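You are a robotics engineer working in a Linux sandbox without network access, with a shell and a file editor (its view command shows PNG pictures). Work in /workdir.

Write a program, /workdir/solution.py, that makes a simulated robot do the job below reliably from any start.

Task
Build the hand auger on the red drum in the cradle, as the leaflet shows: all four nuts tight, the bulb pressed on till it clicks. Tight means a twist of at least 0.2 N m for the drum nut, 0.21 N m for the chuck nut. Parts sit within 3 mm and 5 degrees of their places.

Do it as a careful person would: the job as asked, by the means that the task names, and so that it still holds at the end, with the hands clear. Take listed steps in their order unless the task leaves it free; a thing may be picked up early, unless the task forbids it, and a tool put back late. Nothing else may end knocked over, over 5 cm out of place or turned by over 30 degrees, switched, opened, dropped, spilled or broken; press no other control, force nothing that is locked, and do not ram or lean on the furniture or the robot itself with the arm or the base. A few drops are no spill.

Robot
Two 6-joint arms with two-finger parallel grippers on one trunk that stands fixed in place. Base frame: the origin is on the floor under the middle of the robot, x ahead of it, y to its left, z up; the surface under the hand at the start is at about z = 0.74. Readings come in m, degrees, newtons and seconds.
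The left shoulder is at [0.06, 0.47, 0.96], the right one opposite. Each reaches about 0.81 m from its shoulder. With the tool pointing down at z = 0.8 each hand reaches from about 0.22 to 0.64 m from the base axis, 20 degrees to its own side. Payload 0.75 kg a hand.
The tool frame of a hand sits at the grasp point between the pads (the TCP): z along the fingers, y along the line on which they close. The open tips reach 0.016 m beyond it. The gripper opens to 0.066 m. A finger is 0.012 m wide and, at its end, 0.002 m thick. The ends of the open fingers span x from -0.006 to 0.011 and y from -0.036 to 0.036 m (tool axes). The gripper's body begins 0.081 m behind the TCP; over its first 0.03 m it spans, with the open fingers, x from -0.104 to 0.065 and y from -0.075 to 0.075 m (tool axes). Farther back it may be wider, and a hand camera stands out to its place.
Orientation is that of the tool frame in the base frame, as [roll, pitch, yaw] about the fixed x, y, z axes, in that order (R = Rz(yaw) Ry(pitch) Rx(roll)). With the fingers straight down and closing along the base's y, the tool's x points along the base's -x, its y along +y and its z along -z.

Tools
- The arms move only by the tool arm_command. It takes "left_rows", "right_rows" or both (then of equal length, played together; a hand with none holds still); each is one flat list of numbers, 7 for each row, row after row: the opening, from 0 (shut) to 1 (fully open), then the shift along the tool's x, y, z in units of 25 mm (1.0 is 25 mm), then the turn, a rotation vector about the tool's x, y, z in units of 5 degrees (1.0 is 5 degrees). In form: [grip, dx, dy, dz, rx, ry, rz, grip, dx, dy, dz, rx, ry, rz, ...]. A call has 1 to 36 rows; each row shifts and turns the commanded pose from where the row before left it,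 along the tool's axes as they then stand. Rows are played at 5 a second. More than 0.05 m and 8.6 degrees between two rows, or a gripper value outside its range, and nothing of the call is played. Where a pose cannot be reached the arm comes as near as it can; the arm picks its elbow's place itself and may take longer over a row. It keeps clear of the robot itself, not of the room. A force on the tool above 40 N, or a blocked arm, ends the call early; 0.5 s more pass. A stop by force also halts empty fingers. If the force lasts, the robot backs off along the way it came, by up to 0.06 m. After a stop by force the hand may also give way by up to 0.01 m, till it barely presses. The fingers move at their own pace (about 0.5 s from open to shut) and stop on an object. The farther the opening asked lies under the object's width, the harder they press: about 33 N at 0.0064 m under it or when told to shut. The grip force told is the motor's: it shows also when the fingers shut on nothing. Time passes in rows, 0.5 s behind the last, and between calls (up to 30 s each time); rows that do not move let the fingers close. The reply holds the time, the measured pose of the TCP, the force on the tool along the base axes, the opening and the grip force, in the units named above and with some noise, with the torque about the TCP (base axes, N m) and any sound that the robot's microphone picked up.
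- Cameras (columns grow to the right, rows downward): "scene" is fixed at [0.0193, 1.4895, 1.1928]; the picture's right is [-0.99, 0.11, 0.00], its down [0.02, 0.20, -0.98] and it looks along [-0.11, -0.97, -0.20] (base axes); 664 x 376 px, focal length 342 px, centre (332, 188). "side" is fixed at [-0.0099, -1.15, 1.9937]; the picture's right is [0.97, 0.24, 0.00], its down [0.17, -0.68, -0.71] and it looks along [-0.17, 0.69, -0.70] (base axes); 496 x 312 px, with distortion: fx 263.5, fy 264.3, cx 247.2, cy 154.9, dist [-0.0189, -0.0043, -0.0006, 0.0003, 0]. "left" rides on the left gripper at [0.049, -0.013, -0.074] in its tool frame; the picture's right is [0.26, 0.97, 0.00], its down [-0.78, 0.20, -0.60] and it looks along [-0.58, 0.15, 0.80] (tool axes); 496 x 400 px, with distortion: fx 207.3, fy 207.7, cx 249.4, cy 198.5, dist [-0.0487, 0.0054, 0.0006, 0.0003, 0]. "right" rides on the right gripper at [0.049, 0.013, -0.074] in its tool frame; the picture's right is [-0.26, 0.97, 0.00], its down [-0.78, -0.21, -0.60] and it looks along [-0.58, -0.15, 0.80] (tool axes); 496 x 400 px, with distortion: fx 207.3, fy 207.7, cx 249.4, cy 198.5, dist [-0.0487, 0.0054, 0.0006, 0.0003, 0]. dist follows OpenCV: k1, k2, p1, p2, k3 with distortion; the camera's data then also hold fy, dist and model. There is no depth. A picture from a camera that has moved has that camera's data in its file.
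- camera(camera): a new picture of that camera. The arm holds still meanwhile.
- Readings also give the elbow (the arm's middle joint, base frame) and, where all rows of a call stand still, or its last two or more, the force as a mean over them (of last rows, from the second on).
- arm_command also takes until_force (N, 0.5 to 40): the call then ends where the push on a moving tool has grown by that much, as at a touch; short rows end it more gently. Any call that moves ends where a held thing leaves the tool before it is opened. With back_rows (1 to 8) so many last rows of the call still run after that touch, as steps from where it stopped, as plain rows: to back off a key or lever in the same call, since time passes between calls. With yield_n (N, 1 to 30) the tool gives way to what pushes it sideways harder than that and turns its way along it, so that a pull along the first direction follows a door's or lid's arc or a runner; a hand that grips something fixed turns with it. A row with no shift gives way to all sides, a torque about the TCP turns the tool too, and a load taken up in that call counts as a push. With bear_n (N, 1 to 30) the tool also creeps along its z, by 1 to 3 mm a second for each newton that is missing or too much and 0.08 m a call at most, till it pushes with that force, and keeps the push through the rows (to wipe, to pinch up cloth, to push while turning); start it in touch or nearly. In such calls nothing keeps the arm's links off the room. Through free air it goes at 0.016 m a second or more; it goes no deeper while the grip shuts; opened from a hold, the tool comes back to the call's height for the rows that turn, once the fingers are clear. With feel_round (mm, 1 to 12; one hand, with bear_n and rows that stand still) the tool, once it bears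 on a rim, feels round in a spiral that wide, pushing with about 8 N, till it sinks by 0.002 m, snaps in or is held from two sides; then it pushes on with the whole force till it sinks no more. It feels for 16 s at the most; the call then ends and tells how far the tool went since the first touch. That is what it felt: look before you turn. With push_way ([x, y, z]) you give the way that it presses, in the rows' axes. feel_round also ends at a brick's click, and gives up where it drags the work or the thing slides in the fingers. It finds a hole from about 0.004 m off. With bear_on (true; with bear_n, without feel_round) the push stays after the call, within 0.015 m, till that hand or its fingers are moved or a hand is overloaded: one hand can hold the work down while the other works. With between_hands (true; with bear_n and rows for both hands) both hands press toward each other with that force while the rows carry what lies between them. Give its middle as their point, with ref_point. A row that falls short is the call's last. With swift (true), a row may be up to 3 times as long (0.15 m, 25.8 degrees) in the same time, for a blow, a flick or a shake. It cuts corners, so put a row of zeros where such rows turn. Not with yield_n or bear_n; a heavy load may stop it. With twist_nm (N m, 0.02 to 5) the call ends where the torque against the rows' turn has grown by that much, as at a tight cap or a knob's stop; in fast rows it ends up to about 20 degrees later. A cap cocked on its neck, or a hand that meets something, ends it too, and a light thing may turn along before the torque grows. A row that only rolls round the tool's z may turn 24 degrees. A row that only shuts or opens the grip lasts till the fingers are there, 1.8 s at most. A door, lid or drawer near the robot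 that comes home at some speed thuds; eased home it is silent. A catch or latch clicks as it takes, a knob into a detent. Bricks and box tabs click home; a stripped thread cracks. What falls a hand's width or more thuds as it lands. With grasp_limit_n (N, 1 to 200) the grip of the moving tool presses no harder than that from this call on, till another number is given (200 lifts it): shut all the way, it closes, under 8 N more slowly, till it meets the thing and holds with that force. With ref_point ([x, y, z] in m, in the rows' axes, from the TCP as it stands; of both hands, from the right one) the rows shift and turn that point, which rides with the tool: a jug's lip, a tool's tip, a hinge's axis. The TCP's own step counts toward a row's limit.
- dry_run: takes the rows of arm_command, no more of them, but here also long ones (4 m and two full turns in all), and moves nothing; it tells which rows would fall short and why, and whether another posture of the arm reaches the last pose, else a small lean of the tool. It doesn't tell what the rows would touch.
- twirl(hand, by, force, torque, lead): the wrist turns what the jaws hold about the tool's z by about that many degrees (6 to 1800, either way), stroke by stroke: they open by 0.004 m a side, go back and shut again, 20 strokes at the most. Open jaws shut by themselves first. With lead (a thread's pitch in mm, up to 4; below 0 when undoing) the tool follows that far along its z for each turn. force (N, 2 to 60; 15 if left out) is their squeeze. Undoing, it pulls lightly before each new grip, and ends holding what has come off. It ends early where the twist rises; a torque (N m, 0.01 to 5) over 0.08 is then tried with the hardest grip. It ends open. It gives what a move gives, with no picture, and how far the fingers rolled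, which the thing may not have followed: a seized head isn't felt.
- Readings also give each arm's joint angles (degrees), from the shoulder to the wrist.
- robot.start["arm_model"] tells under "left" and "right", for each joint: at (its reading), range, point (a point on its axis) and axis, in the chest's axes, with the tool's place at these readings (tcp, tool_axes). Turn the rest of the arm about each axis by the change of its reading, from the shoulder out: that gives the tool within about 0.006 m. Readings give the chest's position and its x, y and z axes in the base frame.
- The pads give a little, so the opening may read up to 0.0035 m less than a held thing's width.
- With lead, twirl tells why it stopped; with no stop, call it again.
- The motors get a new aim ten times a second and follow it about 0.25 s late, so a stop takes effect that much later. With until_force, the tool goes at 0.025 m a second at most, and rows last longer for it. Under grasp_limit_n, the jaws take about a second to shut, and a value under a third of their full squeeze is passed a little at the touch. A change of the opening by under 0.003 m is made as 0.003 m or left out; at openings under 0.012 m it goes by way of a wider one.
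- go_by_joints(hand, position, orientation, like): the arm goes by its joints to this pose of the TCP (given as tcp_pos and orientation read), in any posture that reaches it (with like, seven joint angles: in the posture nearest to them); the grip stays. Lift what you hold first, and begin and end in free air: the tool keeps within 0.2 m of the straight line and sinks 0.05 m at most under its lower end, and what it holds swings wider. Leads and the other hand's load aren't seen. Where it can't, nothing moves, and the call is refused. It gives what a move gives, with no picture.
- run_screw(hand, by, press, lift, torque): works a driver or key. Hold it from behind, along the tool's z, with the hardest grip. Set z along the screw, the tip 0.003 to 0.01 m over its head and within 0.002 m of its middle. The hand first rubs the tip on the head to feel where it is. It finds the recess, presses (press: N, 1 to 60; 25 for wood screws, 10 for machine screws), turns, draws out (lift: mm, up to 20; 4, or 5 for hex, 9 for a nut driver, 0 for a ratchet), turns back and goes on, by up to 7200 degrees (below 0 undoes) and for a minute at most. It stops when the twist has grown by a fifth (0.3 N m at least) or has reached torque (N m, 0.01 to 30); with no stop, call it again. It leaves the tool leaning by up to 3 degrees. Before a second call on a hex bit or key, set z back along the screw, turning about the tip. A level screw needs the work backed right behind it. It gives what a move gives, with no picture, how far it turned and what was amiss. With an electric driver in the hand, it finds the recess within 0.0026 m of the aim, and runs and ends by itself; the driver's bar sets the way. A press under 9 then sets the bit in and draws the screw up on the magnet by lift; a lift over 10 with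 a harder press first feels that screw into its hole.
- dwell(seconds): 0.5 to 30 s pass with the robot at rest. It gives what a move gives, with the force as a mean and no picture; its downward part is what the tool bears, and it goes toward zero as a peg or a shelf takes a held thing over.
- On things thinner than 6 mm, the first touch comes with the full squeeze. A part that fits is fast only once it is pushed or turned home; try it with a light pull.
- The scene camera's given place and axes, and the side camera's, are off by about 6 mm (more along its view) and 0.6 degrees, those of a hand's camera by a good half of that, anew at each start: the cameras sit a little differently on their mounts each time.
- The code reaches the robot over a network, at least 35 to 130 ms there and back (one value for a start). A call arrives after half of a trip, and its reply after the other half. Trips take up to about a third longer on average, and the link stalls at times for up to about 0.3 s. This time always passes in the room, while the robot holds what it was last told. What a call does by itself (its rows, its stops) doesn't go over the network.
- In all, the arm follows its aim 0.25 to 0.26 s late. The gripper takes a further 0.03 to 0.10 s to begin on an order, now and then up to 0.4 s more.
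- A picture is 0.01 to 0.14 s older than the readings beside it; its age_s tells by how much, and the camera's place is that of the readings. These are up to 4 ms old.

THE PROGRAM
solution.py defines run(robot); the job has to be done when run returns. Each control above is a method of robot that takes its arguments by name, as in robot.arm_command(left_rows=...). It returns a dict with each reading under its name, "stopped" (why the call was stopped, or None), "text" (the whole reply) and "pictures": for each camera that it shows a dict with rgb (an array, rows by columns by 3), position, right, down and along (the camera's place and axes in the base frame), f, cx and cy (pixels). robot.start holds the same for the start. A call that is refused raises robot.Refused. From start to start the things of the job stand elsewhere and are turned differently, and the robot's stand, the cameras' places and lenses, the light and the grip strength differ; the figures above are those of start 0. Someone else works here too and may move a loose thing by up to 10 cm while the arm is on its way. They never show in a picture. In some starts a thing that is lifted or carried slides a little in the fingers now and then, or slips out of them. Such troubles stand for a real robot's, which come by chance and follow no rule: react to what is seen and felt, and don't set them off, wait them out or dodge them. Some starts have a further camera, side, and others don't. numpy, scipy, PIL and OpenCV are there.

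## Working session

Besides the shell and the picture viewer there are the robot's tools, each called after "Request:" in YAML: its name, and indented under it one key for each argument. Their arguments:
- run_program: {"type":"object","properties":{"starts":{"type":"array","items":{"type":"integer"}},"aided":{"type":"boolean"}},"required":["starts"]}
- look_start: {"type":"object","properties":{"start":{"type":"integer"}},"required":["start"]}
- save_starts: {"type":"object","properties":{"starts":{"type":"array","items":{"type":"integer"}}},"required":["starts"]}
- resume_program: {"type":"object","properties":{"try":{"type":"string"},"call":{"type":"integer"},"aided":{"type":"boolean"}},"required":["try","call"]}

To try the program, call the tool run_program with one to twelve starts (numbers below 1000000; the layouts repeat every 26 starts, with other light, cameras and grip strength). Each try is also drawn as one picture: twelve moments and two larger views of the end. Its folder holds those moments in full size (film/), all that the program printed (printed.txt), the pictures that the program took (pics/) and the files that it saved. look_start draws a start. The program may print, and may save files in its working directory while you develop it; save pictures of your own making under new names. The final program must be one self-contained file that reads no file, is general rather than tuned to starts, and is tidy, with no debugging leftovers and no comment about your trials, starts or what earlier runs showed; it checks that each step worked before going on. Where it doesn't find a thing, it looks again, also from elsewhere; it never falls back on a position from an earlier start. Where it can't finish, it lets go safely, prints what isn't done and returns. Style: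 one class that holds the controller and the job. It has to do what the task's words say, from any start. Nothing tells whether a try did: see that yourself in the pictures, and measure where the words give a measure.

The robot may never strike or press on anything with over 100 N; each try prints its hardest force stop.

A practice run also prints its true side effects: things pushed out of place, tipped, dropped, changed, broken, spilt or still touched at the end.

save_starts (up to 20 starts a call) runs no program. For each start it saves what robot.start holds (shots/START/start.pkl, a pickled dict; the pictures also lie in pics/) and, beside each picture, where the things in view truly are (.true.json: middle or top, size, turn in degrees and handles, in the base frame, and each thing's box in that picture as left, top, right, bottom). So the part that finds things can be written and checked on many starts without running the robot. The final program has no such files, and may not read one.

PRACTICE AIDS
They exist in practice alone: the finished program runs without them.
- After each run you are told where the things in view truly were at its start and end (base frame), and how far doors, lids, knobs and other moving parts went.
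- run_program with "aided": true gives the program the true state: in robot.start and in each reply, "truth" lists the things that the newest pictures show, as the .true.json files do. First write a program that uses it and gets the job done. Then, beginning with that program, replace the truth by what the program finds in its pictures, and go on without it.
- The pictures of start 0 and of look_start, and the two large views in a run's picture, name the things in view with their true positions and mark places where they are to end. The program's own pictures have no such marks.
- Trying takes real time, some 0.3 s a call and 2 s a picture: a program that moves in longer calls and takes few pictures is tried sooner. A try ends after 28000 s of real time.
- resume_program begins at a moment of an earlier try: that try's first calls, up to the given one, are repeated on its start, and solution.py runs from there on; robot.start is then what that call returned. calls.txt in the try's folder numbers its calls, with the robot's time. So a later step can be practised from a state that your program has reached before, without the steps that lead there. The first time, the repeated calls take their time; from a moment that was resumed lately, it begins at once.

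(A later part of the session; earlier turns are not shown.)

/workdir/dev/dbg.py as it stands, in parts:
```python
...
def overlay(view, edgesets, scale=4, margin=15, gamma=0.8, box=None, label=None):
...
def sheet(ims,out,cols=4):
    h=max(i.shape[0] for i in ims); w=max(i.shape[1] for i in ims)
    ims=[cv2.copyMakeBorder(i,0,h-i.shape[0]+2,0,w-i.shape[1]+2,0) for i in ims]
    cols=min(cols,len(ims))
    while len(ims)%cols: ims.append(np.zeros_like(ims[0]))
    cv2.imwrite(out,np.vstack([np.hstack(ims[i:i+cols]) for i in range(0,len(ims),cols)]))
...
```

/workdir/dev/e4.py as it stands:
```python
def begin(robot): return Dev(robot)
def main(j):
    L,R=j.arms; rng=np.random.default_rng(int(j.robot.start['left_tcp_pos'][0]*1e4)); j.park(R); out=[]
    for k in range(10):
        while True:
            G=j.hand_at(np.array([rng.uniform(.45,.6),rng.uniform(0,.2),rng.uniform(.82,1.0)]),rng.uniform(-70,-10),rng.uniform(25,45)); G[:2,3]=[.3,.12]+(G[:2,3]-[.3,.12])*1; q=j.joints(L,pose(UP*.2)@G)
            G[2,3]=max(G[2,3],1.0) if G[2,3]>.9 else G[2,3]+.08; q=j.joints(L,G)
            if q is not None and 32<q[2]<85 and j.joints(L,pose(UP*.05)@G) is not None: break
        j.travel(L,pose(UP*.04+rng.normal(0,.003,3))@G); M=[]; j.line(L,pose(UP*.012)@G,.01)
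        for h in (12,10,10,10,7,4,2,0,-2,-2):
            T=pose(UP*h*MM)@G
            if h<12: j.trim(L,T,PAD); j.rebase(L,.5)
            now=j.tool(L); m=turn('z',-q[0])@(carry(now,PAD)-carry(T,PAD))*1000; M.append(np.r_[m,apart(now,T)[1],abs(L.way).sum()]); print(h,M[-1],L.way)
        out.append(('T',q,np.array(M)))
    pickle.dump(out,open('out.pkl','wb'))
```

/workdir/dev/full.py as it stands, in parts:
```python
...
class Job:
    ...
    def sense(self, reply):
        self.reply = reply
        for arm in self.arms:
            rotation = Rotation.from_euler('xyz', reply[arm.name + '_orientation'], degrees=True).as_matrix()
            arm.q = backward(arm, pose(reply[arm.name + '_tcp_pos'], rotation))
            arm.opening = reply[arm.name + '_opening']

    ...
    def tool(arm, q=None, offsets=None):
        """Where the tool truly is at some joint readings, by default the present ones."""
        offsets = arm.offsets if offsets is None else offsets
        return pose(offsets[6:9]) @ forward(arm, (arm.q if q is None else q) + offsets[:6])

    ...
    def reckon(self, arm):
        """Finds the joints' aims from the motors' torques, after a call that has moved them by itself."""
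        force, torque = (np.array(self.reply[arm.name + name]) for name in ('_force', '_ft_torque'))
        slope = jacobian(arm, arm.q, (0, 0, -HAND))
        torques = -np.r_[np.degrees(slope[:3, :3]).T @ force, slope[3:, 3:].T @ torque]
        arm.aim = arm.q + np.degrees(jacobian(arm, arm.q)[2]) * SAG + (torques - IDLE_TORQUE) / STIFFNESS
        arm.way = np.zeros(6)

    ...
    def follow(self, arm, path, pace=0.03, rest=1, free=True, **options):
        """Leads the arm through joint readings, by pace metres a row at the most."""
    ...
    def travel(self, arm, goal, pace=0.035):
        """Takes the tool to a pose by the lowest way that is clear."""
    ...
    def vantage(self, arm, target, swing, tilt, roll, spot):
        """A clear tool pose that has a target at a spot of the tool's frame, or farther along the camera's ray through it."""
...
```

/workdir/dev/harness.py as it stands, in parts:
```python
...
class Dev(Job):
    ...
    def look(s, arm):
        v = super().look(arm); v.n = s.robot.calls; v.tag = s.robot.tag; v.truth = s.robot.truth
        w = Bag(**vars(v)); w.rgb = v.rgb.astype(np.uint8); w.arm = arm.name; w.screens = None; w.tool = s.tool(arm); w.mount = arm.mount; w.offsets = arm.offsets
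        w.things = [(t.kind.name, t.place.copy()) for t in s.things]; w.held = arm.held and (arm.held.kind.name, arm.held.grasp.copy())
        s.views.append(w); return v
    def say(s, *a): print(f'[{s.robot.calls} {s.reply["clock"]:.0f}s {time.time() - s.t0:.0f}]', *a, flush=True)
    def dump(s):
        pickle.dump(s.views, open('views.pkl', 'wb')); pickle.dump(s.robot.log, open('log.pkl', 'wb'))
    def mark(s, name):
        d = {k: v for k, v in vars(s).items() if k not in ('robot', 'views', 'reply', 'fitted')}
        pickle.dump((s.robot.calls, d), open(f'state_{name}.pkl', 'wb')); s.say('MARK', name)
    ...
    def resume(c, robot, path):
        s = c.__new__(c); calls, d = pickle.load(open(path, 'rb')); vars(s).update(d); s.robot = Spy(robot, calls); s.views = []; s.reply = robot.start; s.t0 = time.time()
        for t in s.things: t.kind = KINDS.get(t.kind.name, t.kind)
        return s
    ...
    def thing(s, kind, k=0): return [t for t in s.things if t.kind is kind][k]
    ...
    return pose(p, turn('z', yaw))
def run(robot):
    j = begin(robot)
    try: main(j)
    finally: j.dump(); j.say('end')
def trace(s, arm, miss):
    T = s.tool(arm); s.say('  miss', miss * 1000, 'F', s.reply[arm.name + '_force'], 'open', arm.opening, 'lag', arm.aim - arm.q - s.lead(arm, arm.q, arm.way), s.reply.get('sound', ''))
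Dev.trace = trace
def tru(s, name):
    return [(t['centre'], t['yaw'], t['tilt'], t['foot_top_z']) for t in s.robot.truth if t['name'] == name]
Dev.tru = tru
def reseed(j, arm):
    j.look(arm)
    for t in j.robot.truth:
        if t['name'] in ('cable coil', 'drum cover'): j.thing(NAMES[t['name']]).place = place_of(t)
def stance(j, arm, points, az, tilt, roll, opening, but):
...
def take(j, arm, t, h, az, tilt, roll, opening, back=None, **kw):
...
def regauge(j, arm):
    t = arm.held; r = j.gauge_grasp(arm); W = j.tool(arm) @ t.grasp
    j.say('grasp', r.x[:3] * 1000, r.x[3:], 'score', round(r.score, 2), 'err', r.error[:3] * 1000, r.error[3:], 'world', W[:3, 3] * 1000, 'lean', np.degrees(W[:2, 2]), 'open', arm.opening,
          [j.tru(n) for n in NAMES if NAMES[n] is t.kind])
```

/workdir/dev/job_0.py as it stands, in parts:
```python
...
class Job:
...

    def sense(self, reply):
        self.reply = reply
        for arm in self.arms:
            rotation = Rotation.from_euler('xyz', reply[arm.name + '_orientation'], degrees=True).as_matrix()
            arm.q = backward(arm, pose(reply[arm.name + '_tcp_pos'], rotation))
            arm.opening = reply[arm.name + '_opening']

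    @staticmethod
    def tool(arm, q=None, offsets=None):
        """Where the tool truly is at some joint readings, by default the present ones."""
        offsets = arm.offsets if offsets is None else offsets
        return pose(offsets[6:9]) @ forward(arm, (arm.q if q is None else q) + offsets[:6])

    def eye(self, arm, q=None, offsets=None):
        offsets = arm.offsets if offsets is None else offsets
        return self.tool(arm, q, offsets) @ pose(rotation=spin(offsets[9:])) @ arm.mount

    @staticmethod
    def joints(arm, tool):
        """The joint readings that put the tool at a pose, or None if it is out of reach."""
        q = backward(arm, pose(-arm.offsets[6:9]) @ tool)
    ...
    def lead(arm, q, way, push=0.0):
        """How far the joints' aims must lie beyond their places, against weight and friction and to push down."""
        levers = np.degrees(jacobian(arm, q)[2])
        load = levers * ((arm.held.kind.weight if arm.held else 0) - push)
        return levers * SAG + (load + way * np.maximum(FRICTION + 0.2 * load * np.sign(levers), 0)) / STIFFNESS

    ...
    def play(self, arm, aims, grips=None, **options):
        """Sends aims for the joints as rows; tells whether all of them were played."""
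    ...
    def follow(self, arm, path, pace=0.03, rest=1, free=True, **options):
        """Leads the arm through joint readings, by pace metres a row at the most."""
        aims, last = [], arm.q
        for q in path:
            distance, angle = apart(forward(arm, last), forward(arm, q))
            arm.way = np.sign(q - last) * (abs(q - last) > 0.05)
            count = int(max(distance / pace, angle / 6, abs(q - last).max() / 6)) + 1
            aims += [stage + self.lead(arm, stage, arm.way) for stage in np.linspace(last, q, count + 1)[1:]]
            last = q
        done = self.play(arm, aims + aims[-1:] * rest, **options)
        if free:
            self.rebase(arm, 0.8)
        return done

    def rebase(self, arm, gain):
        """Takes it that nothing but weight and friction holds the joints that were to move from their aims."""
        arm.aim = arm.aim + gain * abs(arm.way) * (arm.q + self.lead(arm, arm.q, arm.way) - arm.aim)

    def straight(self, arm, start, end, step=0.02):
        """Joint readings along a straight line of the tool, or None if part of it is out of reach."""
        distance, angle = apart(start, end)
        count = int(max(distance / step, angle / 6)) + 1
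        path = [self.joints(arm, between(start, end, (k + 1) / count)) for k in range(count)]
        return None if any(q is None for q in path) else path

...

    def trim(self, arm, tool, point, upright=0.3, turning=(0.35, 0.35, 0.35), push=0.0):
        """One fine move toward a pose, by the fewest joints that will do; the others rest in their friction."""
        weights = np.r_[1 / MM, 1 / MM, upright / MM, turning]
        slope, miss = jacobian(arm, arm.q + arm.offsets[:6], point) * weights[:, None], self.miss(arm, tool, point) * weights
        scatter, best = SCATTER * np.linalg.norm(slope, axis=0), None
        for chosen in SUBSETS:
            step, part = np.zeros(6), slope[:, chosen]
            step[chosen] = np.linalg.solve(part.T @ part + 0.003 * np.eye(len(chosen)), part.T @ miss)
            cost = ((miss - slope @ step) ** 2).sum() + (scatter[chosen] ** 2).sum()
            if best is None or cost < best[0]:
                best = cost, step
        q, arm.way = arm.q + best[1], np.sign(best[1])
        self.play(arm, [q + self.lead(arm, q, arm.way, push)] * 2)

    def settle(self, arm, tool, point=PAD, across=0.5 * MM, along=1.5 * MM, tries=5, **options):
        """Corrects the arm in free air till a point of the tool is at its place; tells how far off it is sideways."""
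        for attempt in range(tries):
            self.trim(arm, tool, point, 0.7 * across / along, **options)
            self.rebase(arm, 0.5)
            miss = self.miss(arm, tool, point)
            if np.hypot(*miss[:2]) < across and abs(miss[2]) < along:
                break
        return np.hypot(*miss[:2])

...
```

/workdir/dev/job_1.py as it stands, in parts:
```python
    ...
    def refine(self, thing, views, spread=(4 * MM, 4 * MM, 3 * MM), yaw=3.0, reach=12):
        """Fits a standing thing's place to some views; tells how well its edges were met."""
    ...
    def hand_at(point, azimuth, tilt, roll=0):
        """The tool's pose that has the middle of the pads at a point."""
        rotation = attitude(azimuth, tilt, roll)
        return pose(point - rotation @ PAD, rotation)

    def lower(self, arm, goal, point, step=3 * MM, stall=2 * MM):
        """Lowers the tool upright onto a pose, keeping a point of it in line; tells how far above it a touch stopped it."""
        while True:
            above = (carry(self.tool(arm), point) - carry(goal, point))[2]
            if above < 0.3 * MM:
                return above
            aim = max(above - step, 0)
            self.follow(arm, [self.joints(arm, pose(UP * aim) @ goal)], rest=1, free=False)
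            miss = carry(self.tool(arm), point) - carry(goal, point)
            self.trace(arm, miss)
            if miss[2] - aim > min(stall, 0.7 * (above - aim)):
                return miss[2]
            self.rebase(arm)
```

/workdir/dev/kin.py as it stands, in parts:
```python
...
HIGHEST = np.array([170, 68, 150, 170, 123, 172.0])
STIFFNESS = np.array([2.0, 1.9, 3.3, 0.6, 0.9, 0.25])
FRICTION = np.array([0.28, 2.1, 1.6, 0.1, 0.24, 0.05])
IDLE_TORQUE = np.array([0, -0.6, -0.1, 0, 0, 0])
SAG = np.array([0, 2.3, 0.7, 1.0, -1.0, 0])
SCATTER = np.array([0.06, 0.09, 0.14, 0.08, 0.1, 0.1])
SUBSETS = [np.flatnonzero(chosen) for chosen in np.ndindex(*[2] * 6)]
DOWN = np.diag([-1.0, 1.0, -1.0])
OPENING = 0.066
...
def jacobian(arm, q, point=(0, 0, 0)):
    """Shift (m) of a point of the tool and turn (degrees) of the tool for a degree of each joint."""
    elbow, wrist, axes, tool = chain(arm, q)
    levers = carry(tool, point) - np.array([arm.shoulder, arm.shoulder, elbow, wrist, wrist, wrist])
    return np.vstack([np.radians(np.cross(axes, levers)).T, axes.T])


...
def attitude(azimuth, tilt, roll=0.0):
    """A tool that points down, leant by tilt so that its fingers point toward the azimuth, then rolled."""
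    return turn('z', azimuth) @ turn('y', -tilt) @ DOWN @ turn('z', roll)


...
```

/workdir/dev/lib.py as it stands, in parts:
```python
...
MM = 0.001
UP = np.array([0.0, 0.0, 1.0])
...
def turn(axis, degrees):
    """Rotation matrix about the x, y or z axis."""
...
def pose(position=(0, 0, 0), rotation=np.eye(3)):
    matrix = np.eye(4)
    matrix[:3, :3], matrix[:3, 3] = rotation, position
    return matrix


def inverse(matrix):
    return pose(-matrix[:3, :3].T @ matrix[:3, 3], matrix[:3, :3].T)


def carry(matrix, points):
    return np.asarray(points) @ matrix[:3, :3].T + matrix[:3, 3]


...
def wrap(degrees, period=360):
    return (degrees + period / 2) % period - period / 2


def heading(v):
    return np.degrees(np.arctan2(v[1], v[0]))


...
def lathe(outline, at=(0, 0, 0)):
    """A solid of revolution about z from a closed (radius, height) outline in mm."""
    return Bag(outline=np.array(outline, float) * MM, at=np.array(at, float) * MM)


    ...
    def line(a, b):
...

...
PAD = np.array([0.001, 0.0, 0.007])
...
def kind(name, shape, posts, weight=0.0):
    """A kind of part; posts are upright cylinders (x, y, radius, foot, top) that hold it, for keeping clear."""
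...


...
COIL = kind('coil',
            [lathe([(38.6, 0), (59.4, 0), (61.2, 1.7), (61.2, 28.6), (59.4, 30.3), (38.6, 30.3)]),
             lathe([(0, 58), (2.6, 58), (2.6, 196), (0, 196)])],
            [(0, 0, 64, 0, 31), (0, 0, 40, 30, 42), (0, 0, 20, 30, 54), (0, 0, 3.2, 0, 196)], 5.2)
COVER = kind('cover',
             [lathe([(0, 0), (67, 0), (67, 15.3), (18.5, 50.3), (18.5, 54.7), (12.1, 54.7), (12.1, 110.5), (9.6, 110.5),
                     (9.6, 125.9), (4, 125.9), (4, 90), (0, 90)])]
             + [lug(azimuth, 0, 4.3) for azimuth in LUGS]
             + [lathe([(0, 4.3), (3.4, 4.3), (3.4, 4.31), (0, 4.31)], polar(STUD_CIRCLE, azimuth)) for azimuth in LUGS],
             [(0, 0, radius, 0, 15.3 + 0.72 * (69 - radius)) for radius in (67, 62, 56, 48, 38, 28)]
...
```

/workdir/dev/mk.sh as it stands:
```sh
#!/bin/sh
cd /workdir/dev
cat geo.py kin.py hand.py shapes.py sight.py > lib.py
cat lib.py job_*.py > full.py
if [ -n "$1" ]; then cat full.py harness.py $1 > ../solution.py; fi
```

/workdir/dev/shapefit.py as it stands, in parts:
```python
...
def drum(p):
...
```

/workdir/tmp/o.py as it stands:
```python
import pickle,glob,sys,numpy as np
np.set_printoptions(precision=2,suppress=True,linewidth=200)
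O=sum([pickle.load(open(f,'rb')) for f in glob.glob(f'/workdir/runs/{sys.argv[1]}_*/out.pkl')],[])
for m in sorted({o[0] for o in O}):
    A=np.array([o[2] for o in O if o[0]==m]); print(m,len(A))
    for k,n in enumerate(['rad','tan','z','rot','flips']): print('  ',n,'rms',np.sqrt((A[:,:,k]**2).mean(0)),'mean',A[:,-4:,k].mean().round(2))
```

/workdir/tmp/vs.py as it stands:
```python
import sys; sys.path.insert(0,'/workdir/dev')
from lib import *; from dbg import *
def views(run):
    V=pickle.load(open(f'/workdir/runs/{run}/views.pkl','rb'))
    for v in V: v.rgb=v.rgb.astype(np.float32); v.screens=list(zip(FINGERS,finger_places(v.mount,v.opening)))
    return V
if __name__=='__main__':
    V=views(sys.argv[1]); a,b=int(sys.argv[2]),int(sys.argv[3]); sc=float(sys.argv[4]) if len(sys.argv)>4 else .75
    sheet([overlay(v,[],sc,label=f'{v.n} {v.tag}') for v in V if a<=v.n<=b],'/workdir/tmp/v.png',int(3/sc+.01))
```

```bash
cd /workdir; python3 - <<'EOF'
s=open('dev/kin.py').read()
s=s.replace('''STIFFNESS = np.array([2.0, 1.9, 3.3, 0.6, 0.9, 0.25])
FRICTION = np.array([0.28, 2.1, 1.6, 0.1, 0.24, 0.05])''','''STIFFNESS = np.array([1.9, 1.9, 3.3, 0.7, 1.1, 0.4])
FRICTION = np.array([0.28, 2.2, 1.6, 0.1, 0.24, 0.05])''')
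s=s.replace('''SCATTER = np.array([0.06, 0.09, 0.14, 0.08, 0.1, 0.1])
SUBSETS = [np.flatnonzero(chosen) for chosen in np.ndindex(*[2] * 6)]
''','''ONSET = np.array([0.05, 0.03, 0.2, 0.3, 0.3, 0.3])
''')
open('dev/kin.py','w').write(s)
s=open('dev/job_0.py').read()
s=s.replace("arm.way = np.sign(q - last) * (abs(q - last) > 0.05)","arm.way = np.tanh((q - last) / ONSET)")
a=s.index("    def trim("); b=s.index("    def settle(")
s=s[:a]+'''    def trim(self, arm, tool, point, upright=0.3, turning=(0.5, 0.5, 0.5), push=0.0):
        """One fine move toward a pose; the shoulder, whose friction is large, turns back only where it must."""
        weights = np.r_[1 / MM, 1 / MM, upright / MM, turning]
        slope, miss = jacobian(arm, arm.q + arm.offsets[:6], point) * weights[:, None], self.miss(arm, tool, point) * weights
        step, spared = (np.linalg.solve(slope.T @ slope + np.diag(reluctance), slope.T @ miss)
                        for reluctance in ([0.1] * 6, [0.1, 1e6, 0.1, 0.1, 0.1, 0.1]))
        way = np.tanh(step / ONSET)
        if step[1] * arm.way[1] <= 0 and np.linalg.norm(miss - slope @ spared) < 1:
            step, way = spared, np.tanh(spared / ONSET)
            way[1] = 0.5 * np.sign(arm.way[1])
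        q, arm.way = arm.q + step, way
        self.play(arm, [q + self.lead(arm, q, way, push)] * 2)
        return q

'''+s[b:]
s=s.replace("self.rebase(arm, 0.8)","arm.aim = arm.aim + 0.7 * (last - arm.aim * 0 - arm.q) * -1") if False else s
a=s.index("    def rebase("); b=s.index("    def straight(")
s=s[:a]+'''    @staticmethod
    def rebase(arm, q, gain):
        """Puts part of the joints' distance from q down to their aims not being where they were thought to be."""
        arm.aim = arm.aim + gain * (arm.q - q)

'''+s[b:]
s=s.replace('''        if free:
            self.rebase(arm, 0.8)''','''        if free and done:
            self.rebase(arm, last, 0.7)''')
s=s.replace('''            self.trim(arm, tool, point, 0.7 * across / along, **options)
            self.rebase(arm, 0.5)''','''            self.rebase(arm, self.trim(arm, tool, point, 0.7 * across / along, **options), 0.4)''')
open('dev/job_0.py','w').write(s)
s=open('dev/e4.py').read()
s=s.replace("j.trim(L,T,PAD); j.rebase(L,.5)","j.rebase(L,j.trim(L,T,PAD),(.25,.5)[k%2])").replace("; print(h,M[-1],L.way)","").replace("out.append(('T',","out.append(('AB'[k%2],")
open('dev/e4.py','w').write(s)
EOF
dev/mk.sh e4.py
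```

```text
(no output)
```

Request:
run_program:
  starts: [0,1,2]
  aided: true

```text
start 0: the program ran to its end; ended at 130 s after 111 calls; force stops 0; side effects: none; picture: runs/021_start0/film.png
truly, at the start (base frame, m): cable coil middle [0.625, 0.358, 0.838], turned -96.0 degrees; drum cover middle [0.421, 0.311, 0.804], turned -60.0 degrees; thrust ring middle [0.614, 0.204, 0.744], turned 58.0 degrees; pistol grip middle [0.591, -0.093, 0.763], turned 2.0 degrees; cable collet middle [0.393, 0.027, 0.747], turned 149.0 degrees; drum nut middle [0.321, -0.046, 0.747], turned -125.0 degrees; drum nut middle [0.661, -0.163, 0.747], turned 102.0 degrees; drum nut middle [0.53, -0.211, 0.747], turned -40.0 degrees; chuck nut middle [0.319, -0.193, 0.758], turned 10.0 degrees; auger bulb middle [0.412, -0.236, 0.763], turned 11.0 degrees; auger parts board middle [0.4, -0.115, 0.749], turned -90.0 degrees; auger drum middle [0.538, 0.1, 0.787], turned -90.0 degrees; thick washer middle [0.407, -0.319, 0.758], turned -90.0 degrees; thick washer middle [0.407, -0.373, 0.758], turned -90.0 degrees; sleeve board middle [0.435, -0.4, 0.751], turned -90.0 degrees; thumb nut middle [0.407, -0.427, 0.756], turned -90.0 degrees
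truly, at the end (base frame, m): cable coil middle [0.625, 0.358, 0.838], turned -96.0 degrees; drum cover middle [0.421, 0.311, 0.804], turned -60.0 degrees; thrust ring middle [0.614, 0.204, 0.744], turned 58.0 degrees; pistol grip middle [0.591, -0.093, 0.763], turned 2.0 degrees; cable collet middle [0.393, 0.027, 0.747], turned 149.0 degrees; drum nut middle [0.321, -0.046, 0.747], turned -125.0 degrees; drum nut middle [0.53, -0.211, 0.747], turned -40.0 degrees; chuck nut middle [0.319, -0.193, 0.758], turned 10.0 degrees; auger bulb middle [0.412, -0.236, 0.763], turned 11.0 degrees; auger drum middle [0.538, 0.1, 0.787], turned -90.0 degrees; thumb nut middle [0.407, -0.481, 0.756], turned -90.0 degrees; thumb nut middle [0.407, -0.427, 0.756], turned -90.0 degrees; thick washer middle [0.407, -0.373, 0.758], turned -90.0 degrees; long sleeve middle [0.467, -0.481, 0.766], turned -90.0 degrees; long sleeve middle [0.467, -0.427, 0.766], turned -90.0 degrees; leaflet middle [0.83, 0.092, 0.873], turned -89.0 degrees
[111 130s 139] end

start 1: the program ran to its end; ended at 128 s after 111 calls; force stops 0; side effects: none; picture: runs/021_start1/film.png
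truly, at the start (base frame, m): cable coil middle [0.616, 0.353, 0.838], turned 90.0 degrees; drum cover middle [0.421, 0.361, 0.804], turned -60.0 degrees; thrust ring middle [0.462, -0.199, 0.744], turned 82.0 degrees; pistol grip middle [0.592, -0.063, 0.763], turned 100.0 degrees; cable collet middle [0.543, -0.157, 0.747], turned -8.0 degrees; drum nut middle [0.648, 0.072, 0.747], turned -8.0 degrees; drum nut middle [0.391, -0.172, 0.747], turned 112.0 degrees; drum nut middle [0.336, -0.197, 0.747], turned 145.0 degrees; chuck nut middle [0.406, 0.197, 0.758], turned -29.0 degrees; auger bulb middle [0.396, 0.095, 0.763], turned -136.0 degrees; auger parts board middle [0.4, -0.065, 0.749], turned -90.0 degrees; auger drum middle [0.538, 0.15, 0.787], turned -90.0 degrees; thick washer middle [0.407, -0.269, 0.758], turned -90.0 degrees; short sleeve middle [0.467, -0.269, 0.762], turned -90.0 degrees; thick washer middle [0.407, -0.323, 0.758], turned -90.0 degrees; short sleeve middle [0.467, -0.323, 0.762], turned -90.0 degrees
truly, at the end (base frame, m): cable coil middle [0.616, 0.353, 0.838], turned 90.0 degrees; drum cover middle [0.421, 0.361, 0.804], turned -60.0 degrees; thrust ring middle [0.462, -0.199, 0.744], turned 82.0 degrees; pistol grip middle [0.592, -0.063, 0.763], turned 100.0 degrees; drum nut middle [0.648, 0.072, 0.747], turned -8.0 degrees; drum nut middle [0.391, -0.172, 0.747], turned 112.0 degrees; drum nut middle [0.336, -0.197, 0.747], turned 145.0 degrees; chuck nut middle [0.406, 0.197, 0.758], turned -29.0 degrees; auger bulb middle [0.396, 0.095, 0.763], turned -136.0 degrees; auger drum middle [0.538, 0.15, 0.787], turned -90.0 degrees; auger parts board middle [0.4, -0.065, 0.749], turned -90.0 degrees; thumb nut middle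 [0.407, -0.431, 0.756], turned -90.0 degrees; thumb nut middle [0.407, -0.377, 0.756], turned -90.0 degrees; long sleeve middle [0.467, -0.431, 0.766], turned -90.0 degrees; long sleeve middle [0.467, -0.377, 0.766], turned -90.0 degrees; thick washer middle [0.407, -0.323, 0.758], turned -90.0 degrees
[111 128s 145] end

start 2: the program ran to its end; ended at 130 s after 111 calls; force stops 0; side effects: none; picture: runs/021_start2/film.png
truly, at the start (base frame, m): cable coil middle [0.64, 0.359, 0.838], turned 94.0 degrees; drum cover middle [0.421, 0.311, 0.804], turned -60.0 degrees; thrust ring middle [0.393, 0.12, 0.744], turned 162.0 degrees; pistol grip middle [0.537, -0.121, 0.763], turned -138.0 degrees; cable collet middle [0.356, 0.019, 0.747], turned 40.0 degrees; drum nut middle [0.405, 0.004, 0.747], turned 44.0 degrees; drum nut middle [0.402, 0.059, 0.747], turned -34.0 degrees; drum nut middle [0.457, -0.246, 0.747], turned 138.0 degrees; chuck nut middle [0.545, -0.257, 0.758], turned 112.0 degrees; auger bulb middle [0.362, -0.251, 0.763], turned -30.0 degrees; auger parts board middle [0.4, -0.115, 0.749], turned -90.0 degrees; auger drum middle [0.537, 0.1, 0.787], turned -90.0 degrees; thick washer middle [0.407, -0.319, 0.758], turned -90.0 degrees; short sleeve middle [0.467, -0.319, 0.762], turned -90.0 degrees; thick washer middle [0.407, -0.373, 0.758], turned -90.0 degrees; short sleeve middle [0.467, -0.373, 0.762], turned -90.0 degrees
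truly, at the end (base frame, m): cable coil middle [0.64, 0.359, 0.838], turned 94.0 degrees; drum cover middle [0.421, 0.311, 0.804], turned -60.0 degrees; thrust ring middle [0.393, 0.12, 0.744], turned 162.0 degrees; pistol grip middle [0.537, -0.121, 0.763], turned -138.0 degrees; cable collet middle [0.356, 0.019, 0.747], turned 40.0 degrees; drum nut middle [0.405, 0.004, 0.747], turned 44.0 degrees; drum nut middle [0.402, 0.059, 0.747], turned -34.0 degrees; drum nut middle [0.457, -0.246, 0.747], turned 138.0 degrees; chuck nut middle [0.545, -0.257, 0.758], turned 112.0 degrees; auger bulb middle [0.362, -0.251, 0.763], turned -30.0 degrees; auger drum middle [0.537, 0.1, 0.787], turned -90.0 degrees; thumb nut middle [0.407, -0.481, 0.756], turned -90.0 degrees; thumb nut middle [0.407, -0.427, 0.756], turned -90.0 degrees; thick washer middle [0.407, -0.373, 0.758], turned -90.0 degrees; long sleeve middle [0.467, -0.481, 0.766], turned -90.0 degrees; long sleeve middle [0.467, -0.427, 0.766], turned -90.0 degrees
[111 130s 138] end
```

```bash
cd /workdir; python3 tmp/o.py 021
```

```text
A 15
   rad rms [1.04 0.55 0.49 0.54 0.48 0.4  0.44 0.36 0.51 0.48] mean 0.03
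   tan rms [0.76 0.61 0.64 0.45 0.46 0.44 0.38 0.52 0.38 0.42] mean -0.0
   z rms [1.04 1.13 1.37 1.09 1.8  1.17 1.6  1.58 1.19 1.26] mean 0.15
   rot rms [0.27 0.39 0.37 0.4  0.5  0.59 0.54 0.55 0.5  0.62] mean 0.5
   flips rms [5.03 3.13 2.38 2.32 3.6  3.52 3.35 3.24 3.36 2.58] mean 3.06
B 15
   rad rms [1.07 0.63 0.38 0.21 0.41 0.46 0.49 0.53 0.46 0.24] mean 0.02
   tan rms [0.49 0.37 0.39 0.44 0.51 0.35 0.4  0.47 0.48 0.51] mean 0.07
   z rms [1.31 1.46 1.63 1.01 1.41 1.34 1.54 1.22 1.08 0.94] mean 0.31
   rot rms [0.34 0.48 0.42 0.4  0.44 0.43 0.46 0.45 0.5  0.56] mean 0.45
   flips rms [5.37 3.12 2.57 2.49 3.41 3.47 3.39 3.25 3.37 2.68] mean 3.12
```

```bash
cd /workdir; python3 - <<'EOF'
import sys; sys.path.insert(0,'tmp')
from vs import *
V=views('015_start0'); print([(v.n,v.arm) for v in V])
sel=[v for v in V if v.arm=='left'][3:12]
sheet([overlay(v,[],1.0,label=f'{v.n}') for v in sel],'tmp/v.png',3)
EOF
grep -E "auger drum " tmp/all.txt | awk '{print NR-1,$3,$4}' | tr '\n' ' '
```

```text
[(4, 'left'), (6, 'left'), (8, 'left'), (11, 'left'), (13, 'left'), (15, 'left'), (17, 'left'), (19, 'left'), (22, 'left'), (24, 'left'), (26, 'left'), (28, 'left'), (32, 'right'), (34, 'right'), (36, 'right'), (39, 'right'), (41, 'right'), (43, 'right'), (45, 'right'), (47, 'right'), (49, 'right'), (51, 'right'), (54, 'left'), (56, 'left'), (58, 'left'), (60, 'left'), (62, 'left'), (65, 'left'), (67, 'left'), (69, 'left'), (71, 'left'), (74, 'left'), (77, 'right'), (79, 'right'), (81, 'right'), (83, 'right'), (85, 'right'), (87, 'right'), (89, 'right'), (91, 'right'), (94, 'right'), (96, 'right'), (98, 'right'), (101, 'right')]
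0 [0.538, 0.1, 1 [0.538, 0.15, 2 [0.537, 0.1, 3 [0.488, 0.0, 4 [0.538, 0.1, 5 [0.437, 0.15, 6 [0.488, 0.2, 7 [0.487, 0.1, 8 [0.488, 0.1, 9 [0.488, 0.15, 10 [0.488, -0.1, 11 [0.487, 0.2, 12 [0.488, 0.1, 13 [0.488, 0.05, 14 [0.538, 0.2, 15 [0.537, 0.05, 16 [0.538, 0.1, 17 [0.487, 0.15, 18 [0.487, 0.0, 19 [0.488, 0.0, 20 [0.538, 0.05, 21 [0.538, 0.15, 22 [0.488, 0.05, 23 [0.488, 0.0, 24 [0.588, 0.0, 
```

View /workdir/tmp/v.png

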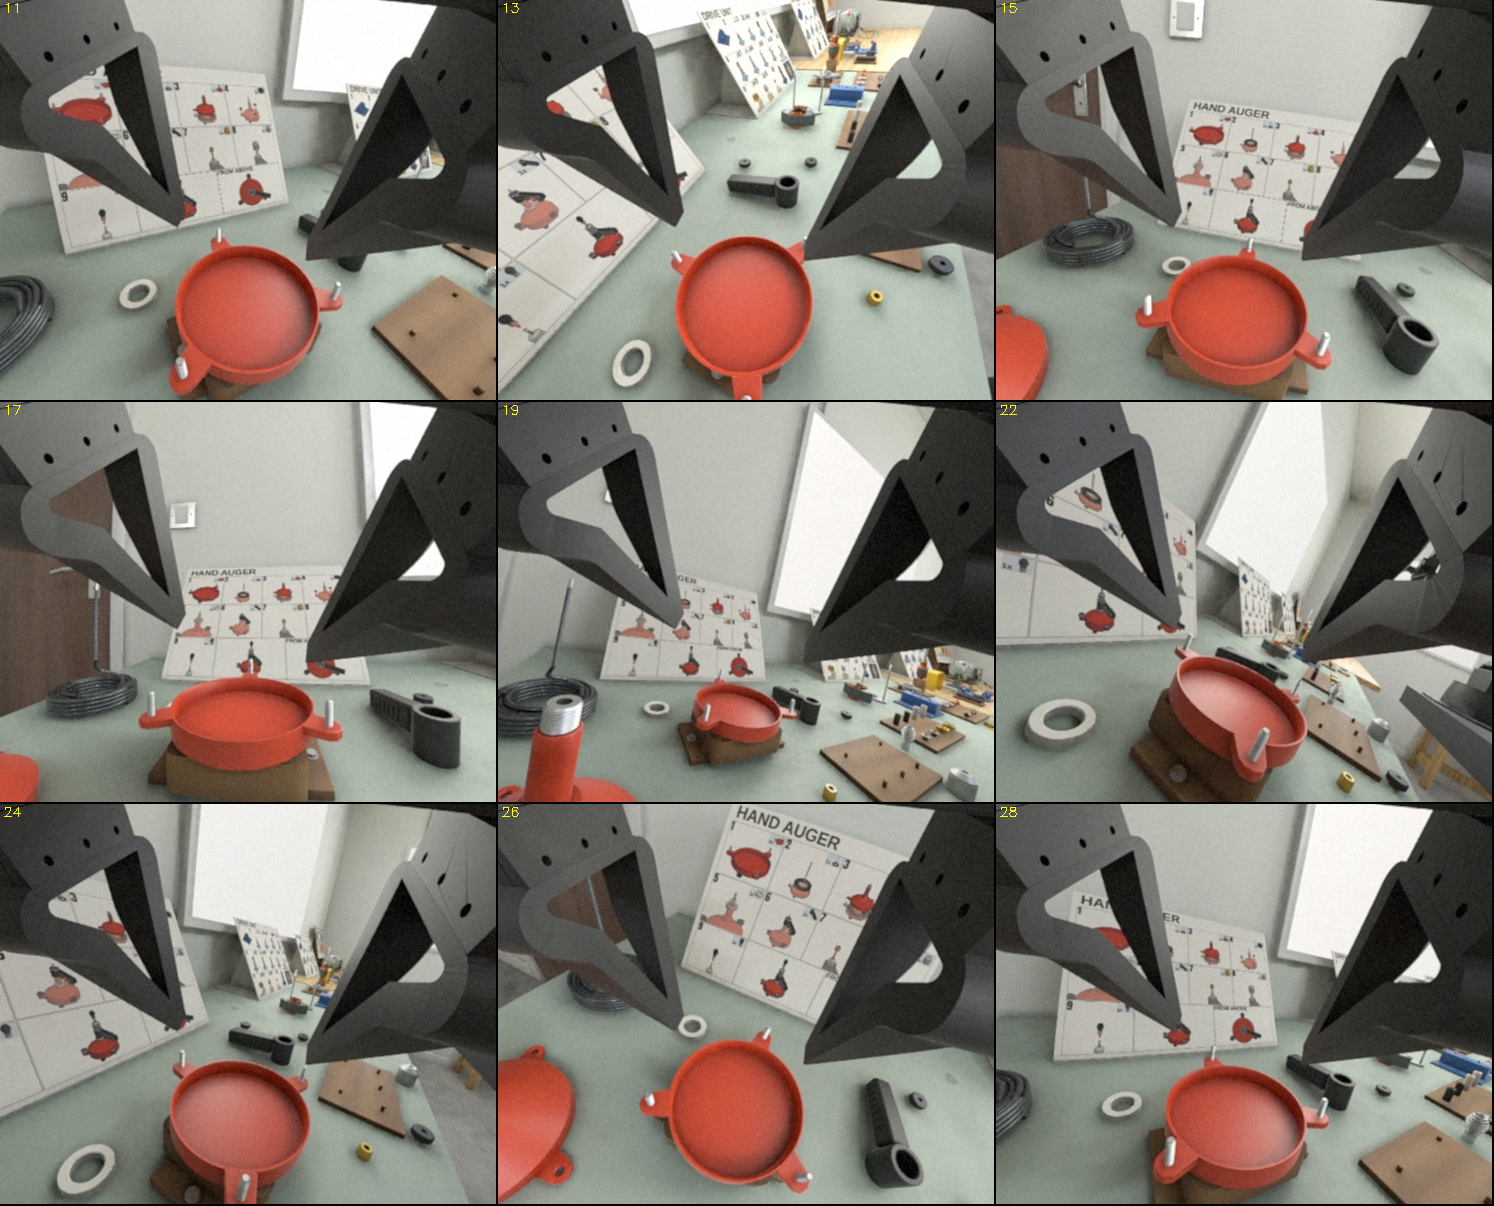

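```bash
cd /workdir; python3 - <<'EOF'
s=open('dev/job_1.py').read()
a=s.index("    def lower(")
s=s[:a]+'''    def lower(self, arm, goal, point, stage=0.015):
        """Lowers the tool upright onto a pose in stages; tells how far above it something stopped it."""
        while True:
            above = -self.miss(arm, goal, point)[2]
            if above < MM:
                return above
            aim = above - stage if above > 1.3 * stage else 0
            path = self.straight(arm, pose(UP * above) @ goal, pose(UP * aim) @ goal, stage / 3)
            self.follow(arm, path, free=False)
            left = -self.miss(arm, goal, point)[2]
            self.trace(arm, self.miss(arm, goal, point))
            if left - aim > max(4 * MM, 0.4 * (above - aim)):
                return left
            if aim == 0:
                return left
            self.rebase(arm, path[-1], 0.5)

    def bear(self, arm, force, rows=5, **options):
        """Pushes straight down with a force."""
        way = [float(value) for value in -self.tool(arm)[2, :3]]
        self.play(arm, [arm.aim] * rows, bear_n=force, push_way=way, **options)
        self.reckon(arm)
'''
open('dev/job_1.py','w').write(s)
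s=open('dev/harness.py').read()
s=s.replace("""T = s.tool(arm); s.say('  miss', miss * 1000, 'F', s.reply[arm.name + '_force'], 'open', arm.opening, 'lag', arm.aim - arm.q - s.lead(arm, arm.q, arm.way), s.reply.get('sound', ''))""",
"""s.say('  miss', (miss[:3] * 1000).round(1), miss[3:].round(1), 'F', s.reply[arm.name + '_force'], 'open', arm.opening, s.reply.get('sound', ''))""")
s=s.replace("""def run(robot):
    j = begin(robot)
    try: main(j)
    finally: j.dump(); j.say('end')""","""def run(robot):
    import traceback
    out = sys.stdout; sys.stdout = open('out.txt', 'w', buffering=1)
    j = begin(robot)
    try: main(j)
    except Exception: traceback.print_exc(file=sys.stdout); print('CRASH', file=out)
    finally: j.dump(); j.say('end'); sys.stdout = out
def notes(j): return [l for l in j.reply['text'].split('\\n') if not l.startswith(('left_', 'right_', 'chest', 'clock', 'left joints', 'right joints'))]
def observe(j, arm, target, swing=0, tilt=40, far=.1):
    T = j.vantage(arm, target, swing, tilt, 0, np.array([-.02, 0, far])); j.travel(arm, T); return j.look(arm)""")
open('dev/harness.py','w').write(s)
EOF
cat > dev/e6.py <<'EOF'
def begin(robot):
    return Dev.resume(robot,'/workdir/runs/016_start0/state_coil.pkl')
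CABLE=kind('cable',[lathe([(0,58),(2.6,58),(2.6,196),(0,196)])],[(0,0,3,0,196)])
def main(j):
    L,R=j.arms; D=j.drum.place[:3,3]; j.sense(j.robot.start); j.reckon(L); j.reckon(R); j.thing(COIL).place[2,3]=.784
    c=Bag(kind=CABLE,place=j.thing(COIL).place.copy())
    V=[observe(j,L,D+UP*.08,s,40,.09) for s in (25,-30)]+[observe(j,R,D+UP*.07,0,45,.09)]
    r=j.refine(c,V,(.003,.003,.002),.001); j.say('cable',(c.place[:3,3]-D)*1000,r.scores,r.error*1000,j.tru('cable coil')); j.thing(COIL).place=c.place
    j.travel(L,pose([.36,.3,1.05],attitude(0,10))); reseed(j,L)
    t=j.thing(COVER); h=.097; tilt=45
    V=[]
    for s,ti in ((0,15),(25,35)):
        T=j.vantage(L,t.place[:3,3]+UP*.03,s,ti,0,np.array([-.03,0,.13])); j.travel(L,T); V.append(j.look(L))
        r=j.refine(t,V,(.006,.006,.002),3); j.say(t.place[:3,3],heading(t.place[:3,0]),r.scores,j.tru('drum cover'))
    best=None
    for az in range(-90,60,3):
        c1=stance(j,L,[t.place[:3,3]+UP*z for z in (h,h+.04)],az,tilt,0,.045,[t])
        az2=wrap(az+heading(j.drum.place[:3,0])-heading(t.place[:3,0])+35,120)-35
        c2=stance(j,L,[D+UP*z for z in (h,h+.19)],az2,tilt,0,.03,[t,j.thing(COIL)])
        if best is None or c1+c2<best[0]: best=c1+c2,az,az2
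    j.say(best); _,az,az2=best
    take(j,L,t,h,az,tilt,0,.045)
    def goal(at):
        rel=wrap(heading((j.hand_at(D,az2,tilt)@t.grasp)[:3,0])-heading(j.drum.place[:3,0]),360); rel=round(rel/120)*120
        return pose(at,j.drum.place[:3,:3]@turn('z',rel))@inverse(t.grasp)
    at=np.r_[c.place[:2,3],D[2]]; foot=t.grasp[:3,3]; neck=carry(t.grasp,UP*.06)
    j.travel(L,pose(UP*.195)@goal(at),.025); regauge(j,L); j.look(R); j.mark('cover_high')
    j.line(L,pose(UP*.14)@goal(at),.01); j.say('settled',j.settle(L,pose(UP*.135)@goal(at),neck,along=.003)); j.look(R)
    a=j.lower(L,pose(UP*.04)@goal(at),neck); j.say('left',a); regauge(j,L); j.look(R); j.mark('cover_low')
EOF
dev/mk.sh e6.py
```

```text
(no output)
```

Request:
resume_program:
  try: "016_start0"
  call: 82
  aided: true

```text
start 0: the program ran to its end; ended at 197 s after 37 calls; force stops 0; side effects: ha cover is still touched; ha cover does not stay where it was left; picture: runs/022_start0/film.png
truly, at the start (base frame, m): cable coil middle [0.625, 0.358, 0.838], turned -96.0 degrees; drum cover middle [0.421, 0.311, 0.804], turned -60.0 degrees; thrust ring middle [0.614, 0.204, 0.744], turned 58.0 degrees; pistol grip middle [0.591, -0.093, 0.763], turned 2.0 degrees; cable collet middle [0.393, 0.027, 0.747], turned 149.0 degrees; drum nut middle [0.321, -0.046, 0.747], turned -125.0 degrees; drum nut middle [0.661, -0.163, 0.747], turned 102.0 degrees; drum nut middle [0.53, -0.211, 0.747], turned -40.0 degrees; chuck nut middle [0.319, -0.193, 0.758], turned 10.0 degrees; auger bulb middle [0.412, -0.236, 0.763], turned 11.0 degrees; auger parts board middle [0.4, -0.115, 0.749], turned -90.0 degrees; auger drum middle [0.538, 0.1, 0.787], turned -90.0 degrees;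 thick washer middle [0.407, -0.319, 0.758], turned -90.0 degrees; thick washer middle [0.407, -0.373, 0.758], turned -90.0 degrees; sleeve board middle [0.435, -0.4, 0.751], turned -90.0 degrees; thumb nut middle [0.407, -0.427, 0.756], turned -90.0 degrees
truly, at the end (base frame, m): cable coil middle [0.523, 0.101, 0.882], turned -132.0 degrees; drum cover middle [0.536, 0.101, 0.996], turned -90.0 degrees; thrust ring middle [0.614, 0.204, 0.744], turned 58.0 degrees; pistol grip middle [0.591, -0.093, 0.763], turned 2.0 degrees; drum nut middle [0.53, -0.211, 0.747], turned -40.0 degrees; chuck nut middle [0.319, -0.193, 0.758], turned 10.0 degrees; auger bulb middle [0.412, -0.236, 0.763], turned 11.0 degrees; auger drum middle [0.537, 0.1, 0.787], turned -90.0 degrees; auger parts board middle [0.4, -0.115, 0.749], turned -90.0 degrees; leaflet middle [0.83, 0.092, 0.873], turned -89.0 degrees
truly, parts that move: light switch rocker turns from -7 (shut) to 7 (open) degrees: 7 at the start, 7 to 7 on the way, 7 at the end
```

```bash
cd /workdir; cat runs/022_start0/out.txt | cut -c1-260; python3 tmp/vs.py 022_start0 0 999 .75
```

```text
[88 154s 18] cable [ -1.97   1.18 -19.96] [np.float64(0.6352941176470588), np.float64(0.7687619852230829), np.float64(0.8315718808865293)] [0.13 0.13 0.25 1.  ] [([0.523, 0.101, 0.882], -132.0, 0, [0.784, 0.98])]
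[92 161s 26] [0.41 0.31 0.74] 30.258850608904964 [np.float64(0.8875422301435459)] [([0.421, 0.311, 0.804], -60.0, 0, [0.74, 0.868])]
[94 166s 33] [0.41 0.31 0.74] 30.56609306266036 [np.float64(0.8204398547310995), np.float64(0.8919372574160854)] [([0.421, 0.311, 0.804], -60.0, 0, [0.74, 0.868])]
[94 166s 33] (np.float64(1.1563724865332152), 39, np.float64(8.864688634394284))
[97 173s 42] pre cover [1.25 0.14 0.59] 0.76 [0.33 0.34 0.34]
[100 176s 47] at [ 0.67  0.36 -0.52] [0.68 0.77] [0.14 0.16 0.09]
[102 178s 49] off [0.81 0.47 0.07]
[104 181s 52] shut 0.024 32.6
[106 182s 55] grasp [-0.07 -0.16 -0.24] [0.66 0.08 0.34] score 0.77 err [0.26 0.1  0.3 ] [0.16 0.16 0.15] world [414.54 305.49 776.14] lean [-0.73  0.22] open 0.024 [[([0.423, 0.31, 0.839], -60.0, 1, [0.774, 0.904])]]
[108 188s 69] grasp [ 0.27 -0.03 -0.19] [ 0.21 -0.02  0.19] score 0.77 err [0.2  0.11 0.25] [0.16 0.14 0.14] world [523.02 102.58 997.17] lean [ 0.06 -0.33] open 0.024 [[([0.535, 0.099, 1.058], -90.0, 1, [0.993, 1.123])]]
[109 188s 70] MARK cover_high
[115 195s 83] settled 0.0006412275382758325
[117 196s 87]   miss [ -0.5  -0.3 -91.2] [1.  0.9 0.1] F [-2.9, 0.9, 9.6] open 0.024 
[117 196s 87] left 0.09122941895854642
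[118 196s 88] grasp [ 0.01  0.   -0.01] [0.14 0.06 0.1 ] score 0.8 err [0.2  0.11 0.26] [0.15 0.14 0.13] world [525.73 102.61 934.5 ] lean [-0.84  1.07] open 0.024 [[([0.536, 0.101, 0.996], -90.0, 1, [0.929, 1.062])]]
[119 196s 89] MARK cover_low
[119 196s 89] end
```

View /workdir/tmp/v.png

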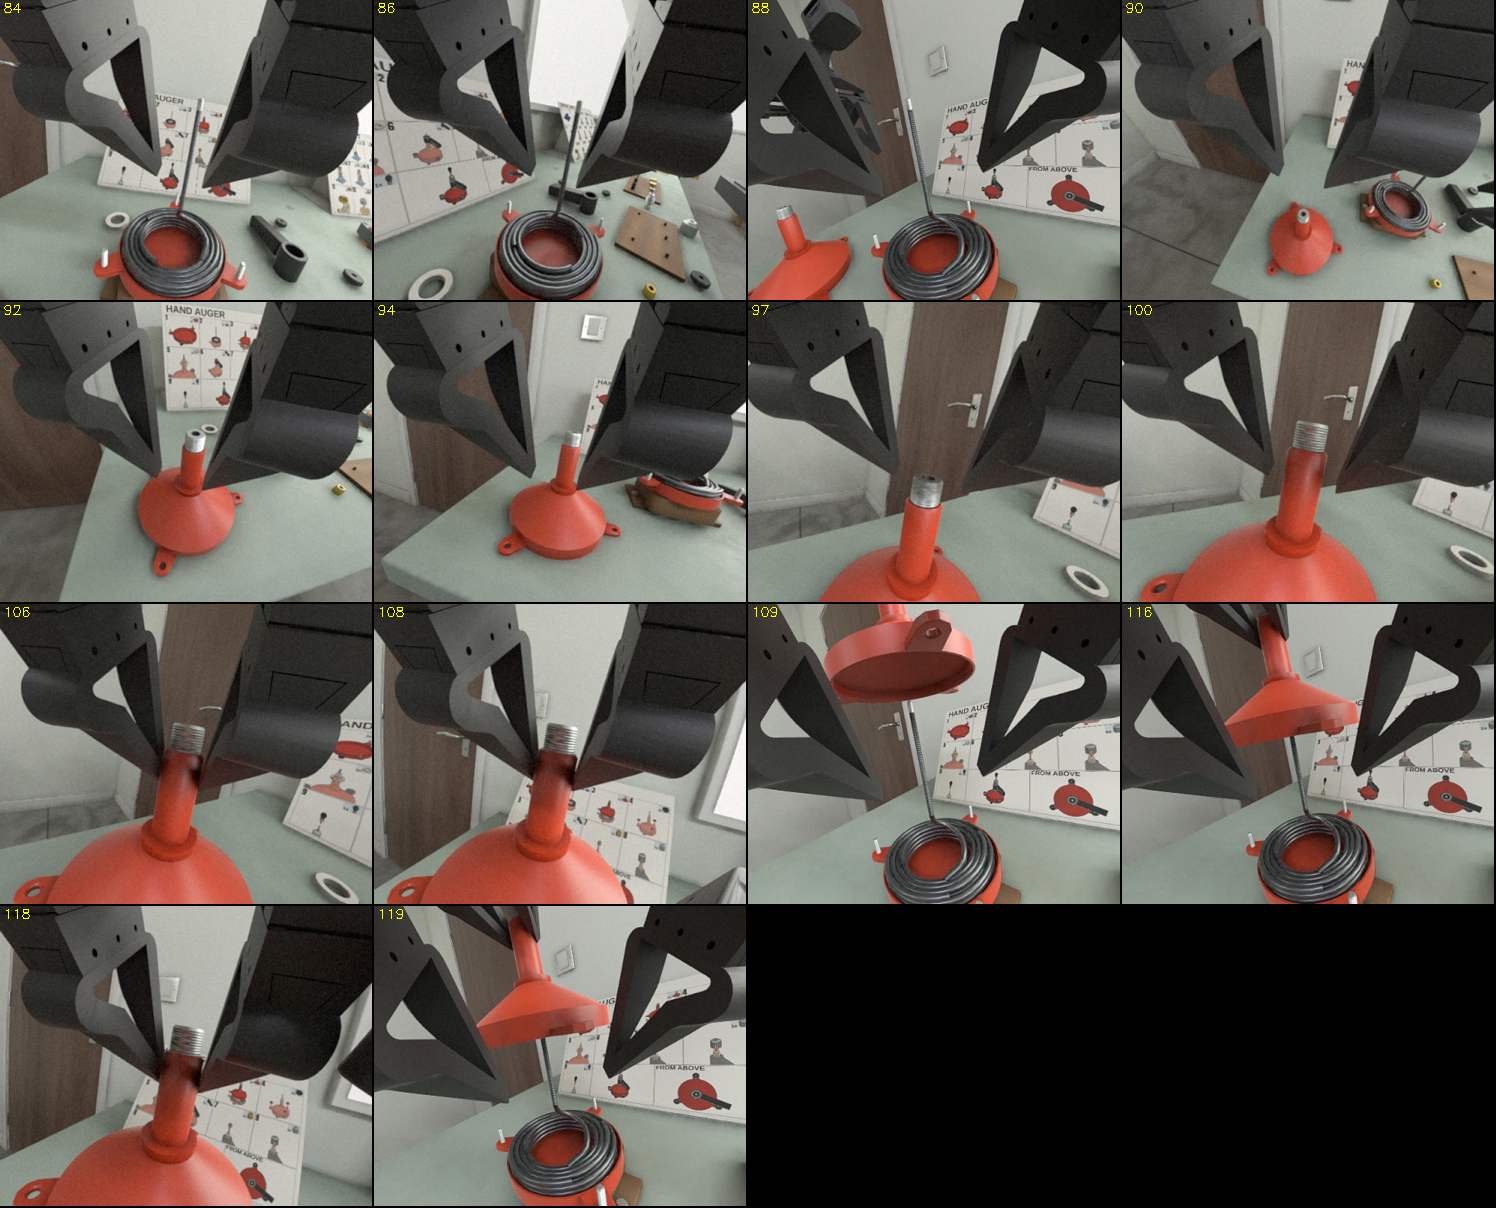

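```bash
cd /workdir; cat > dev/e7.py <<'EOF'
def begin(robot):
    return Dev.resume(robot,'/workdir/runs/022_start0/state_cover_low.pkl')
def main(j):
    L,R=j.arms; D=j.drum.place[:3,3]; t=L.held
    def where(): W=j.tool(L)@t.grasp; j.say('at',(carry(W,UP*.046)-j.thing(COIL).place[:3,3]-UP*.196)*1000,'foot',(W[:3,3]-D)*1000,'lean',np.degrees(W[:2,2]),'yaw',wrap(heading(W[:3,0])-heading(j.drum.place[:3,0]),120),j.reply['left_force'],notes(j))
    where(); j.bear(L,6,5,feel_round=4); where(); j.look(R); regauge(j,L); where(); j.mark('felt')
EOF
dev/mk.sh e7.py
```

```text
(no output)
```

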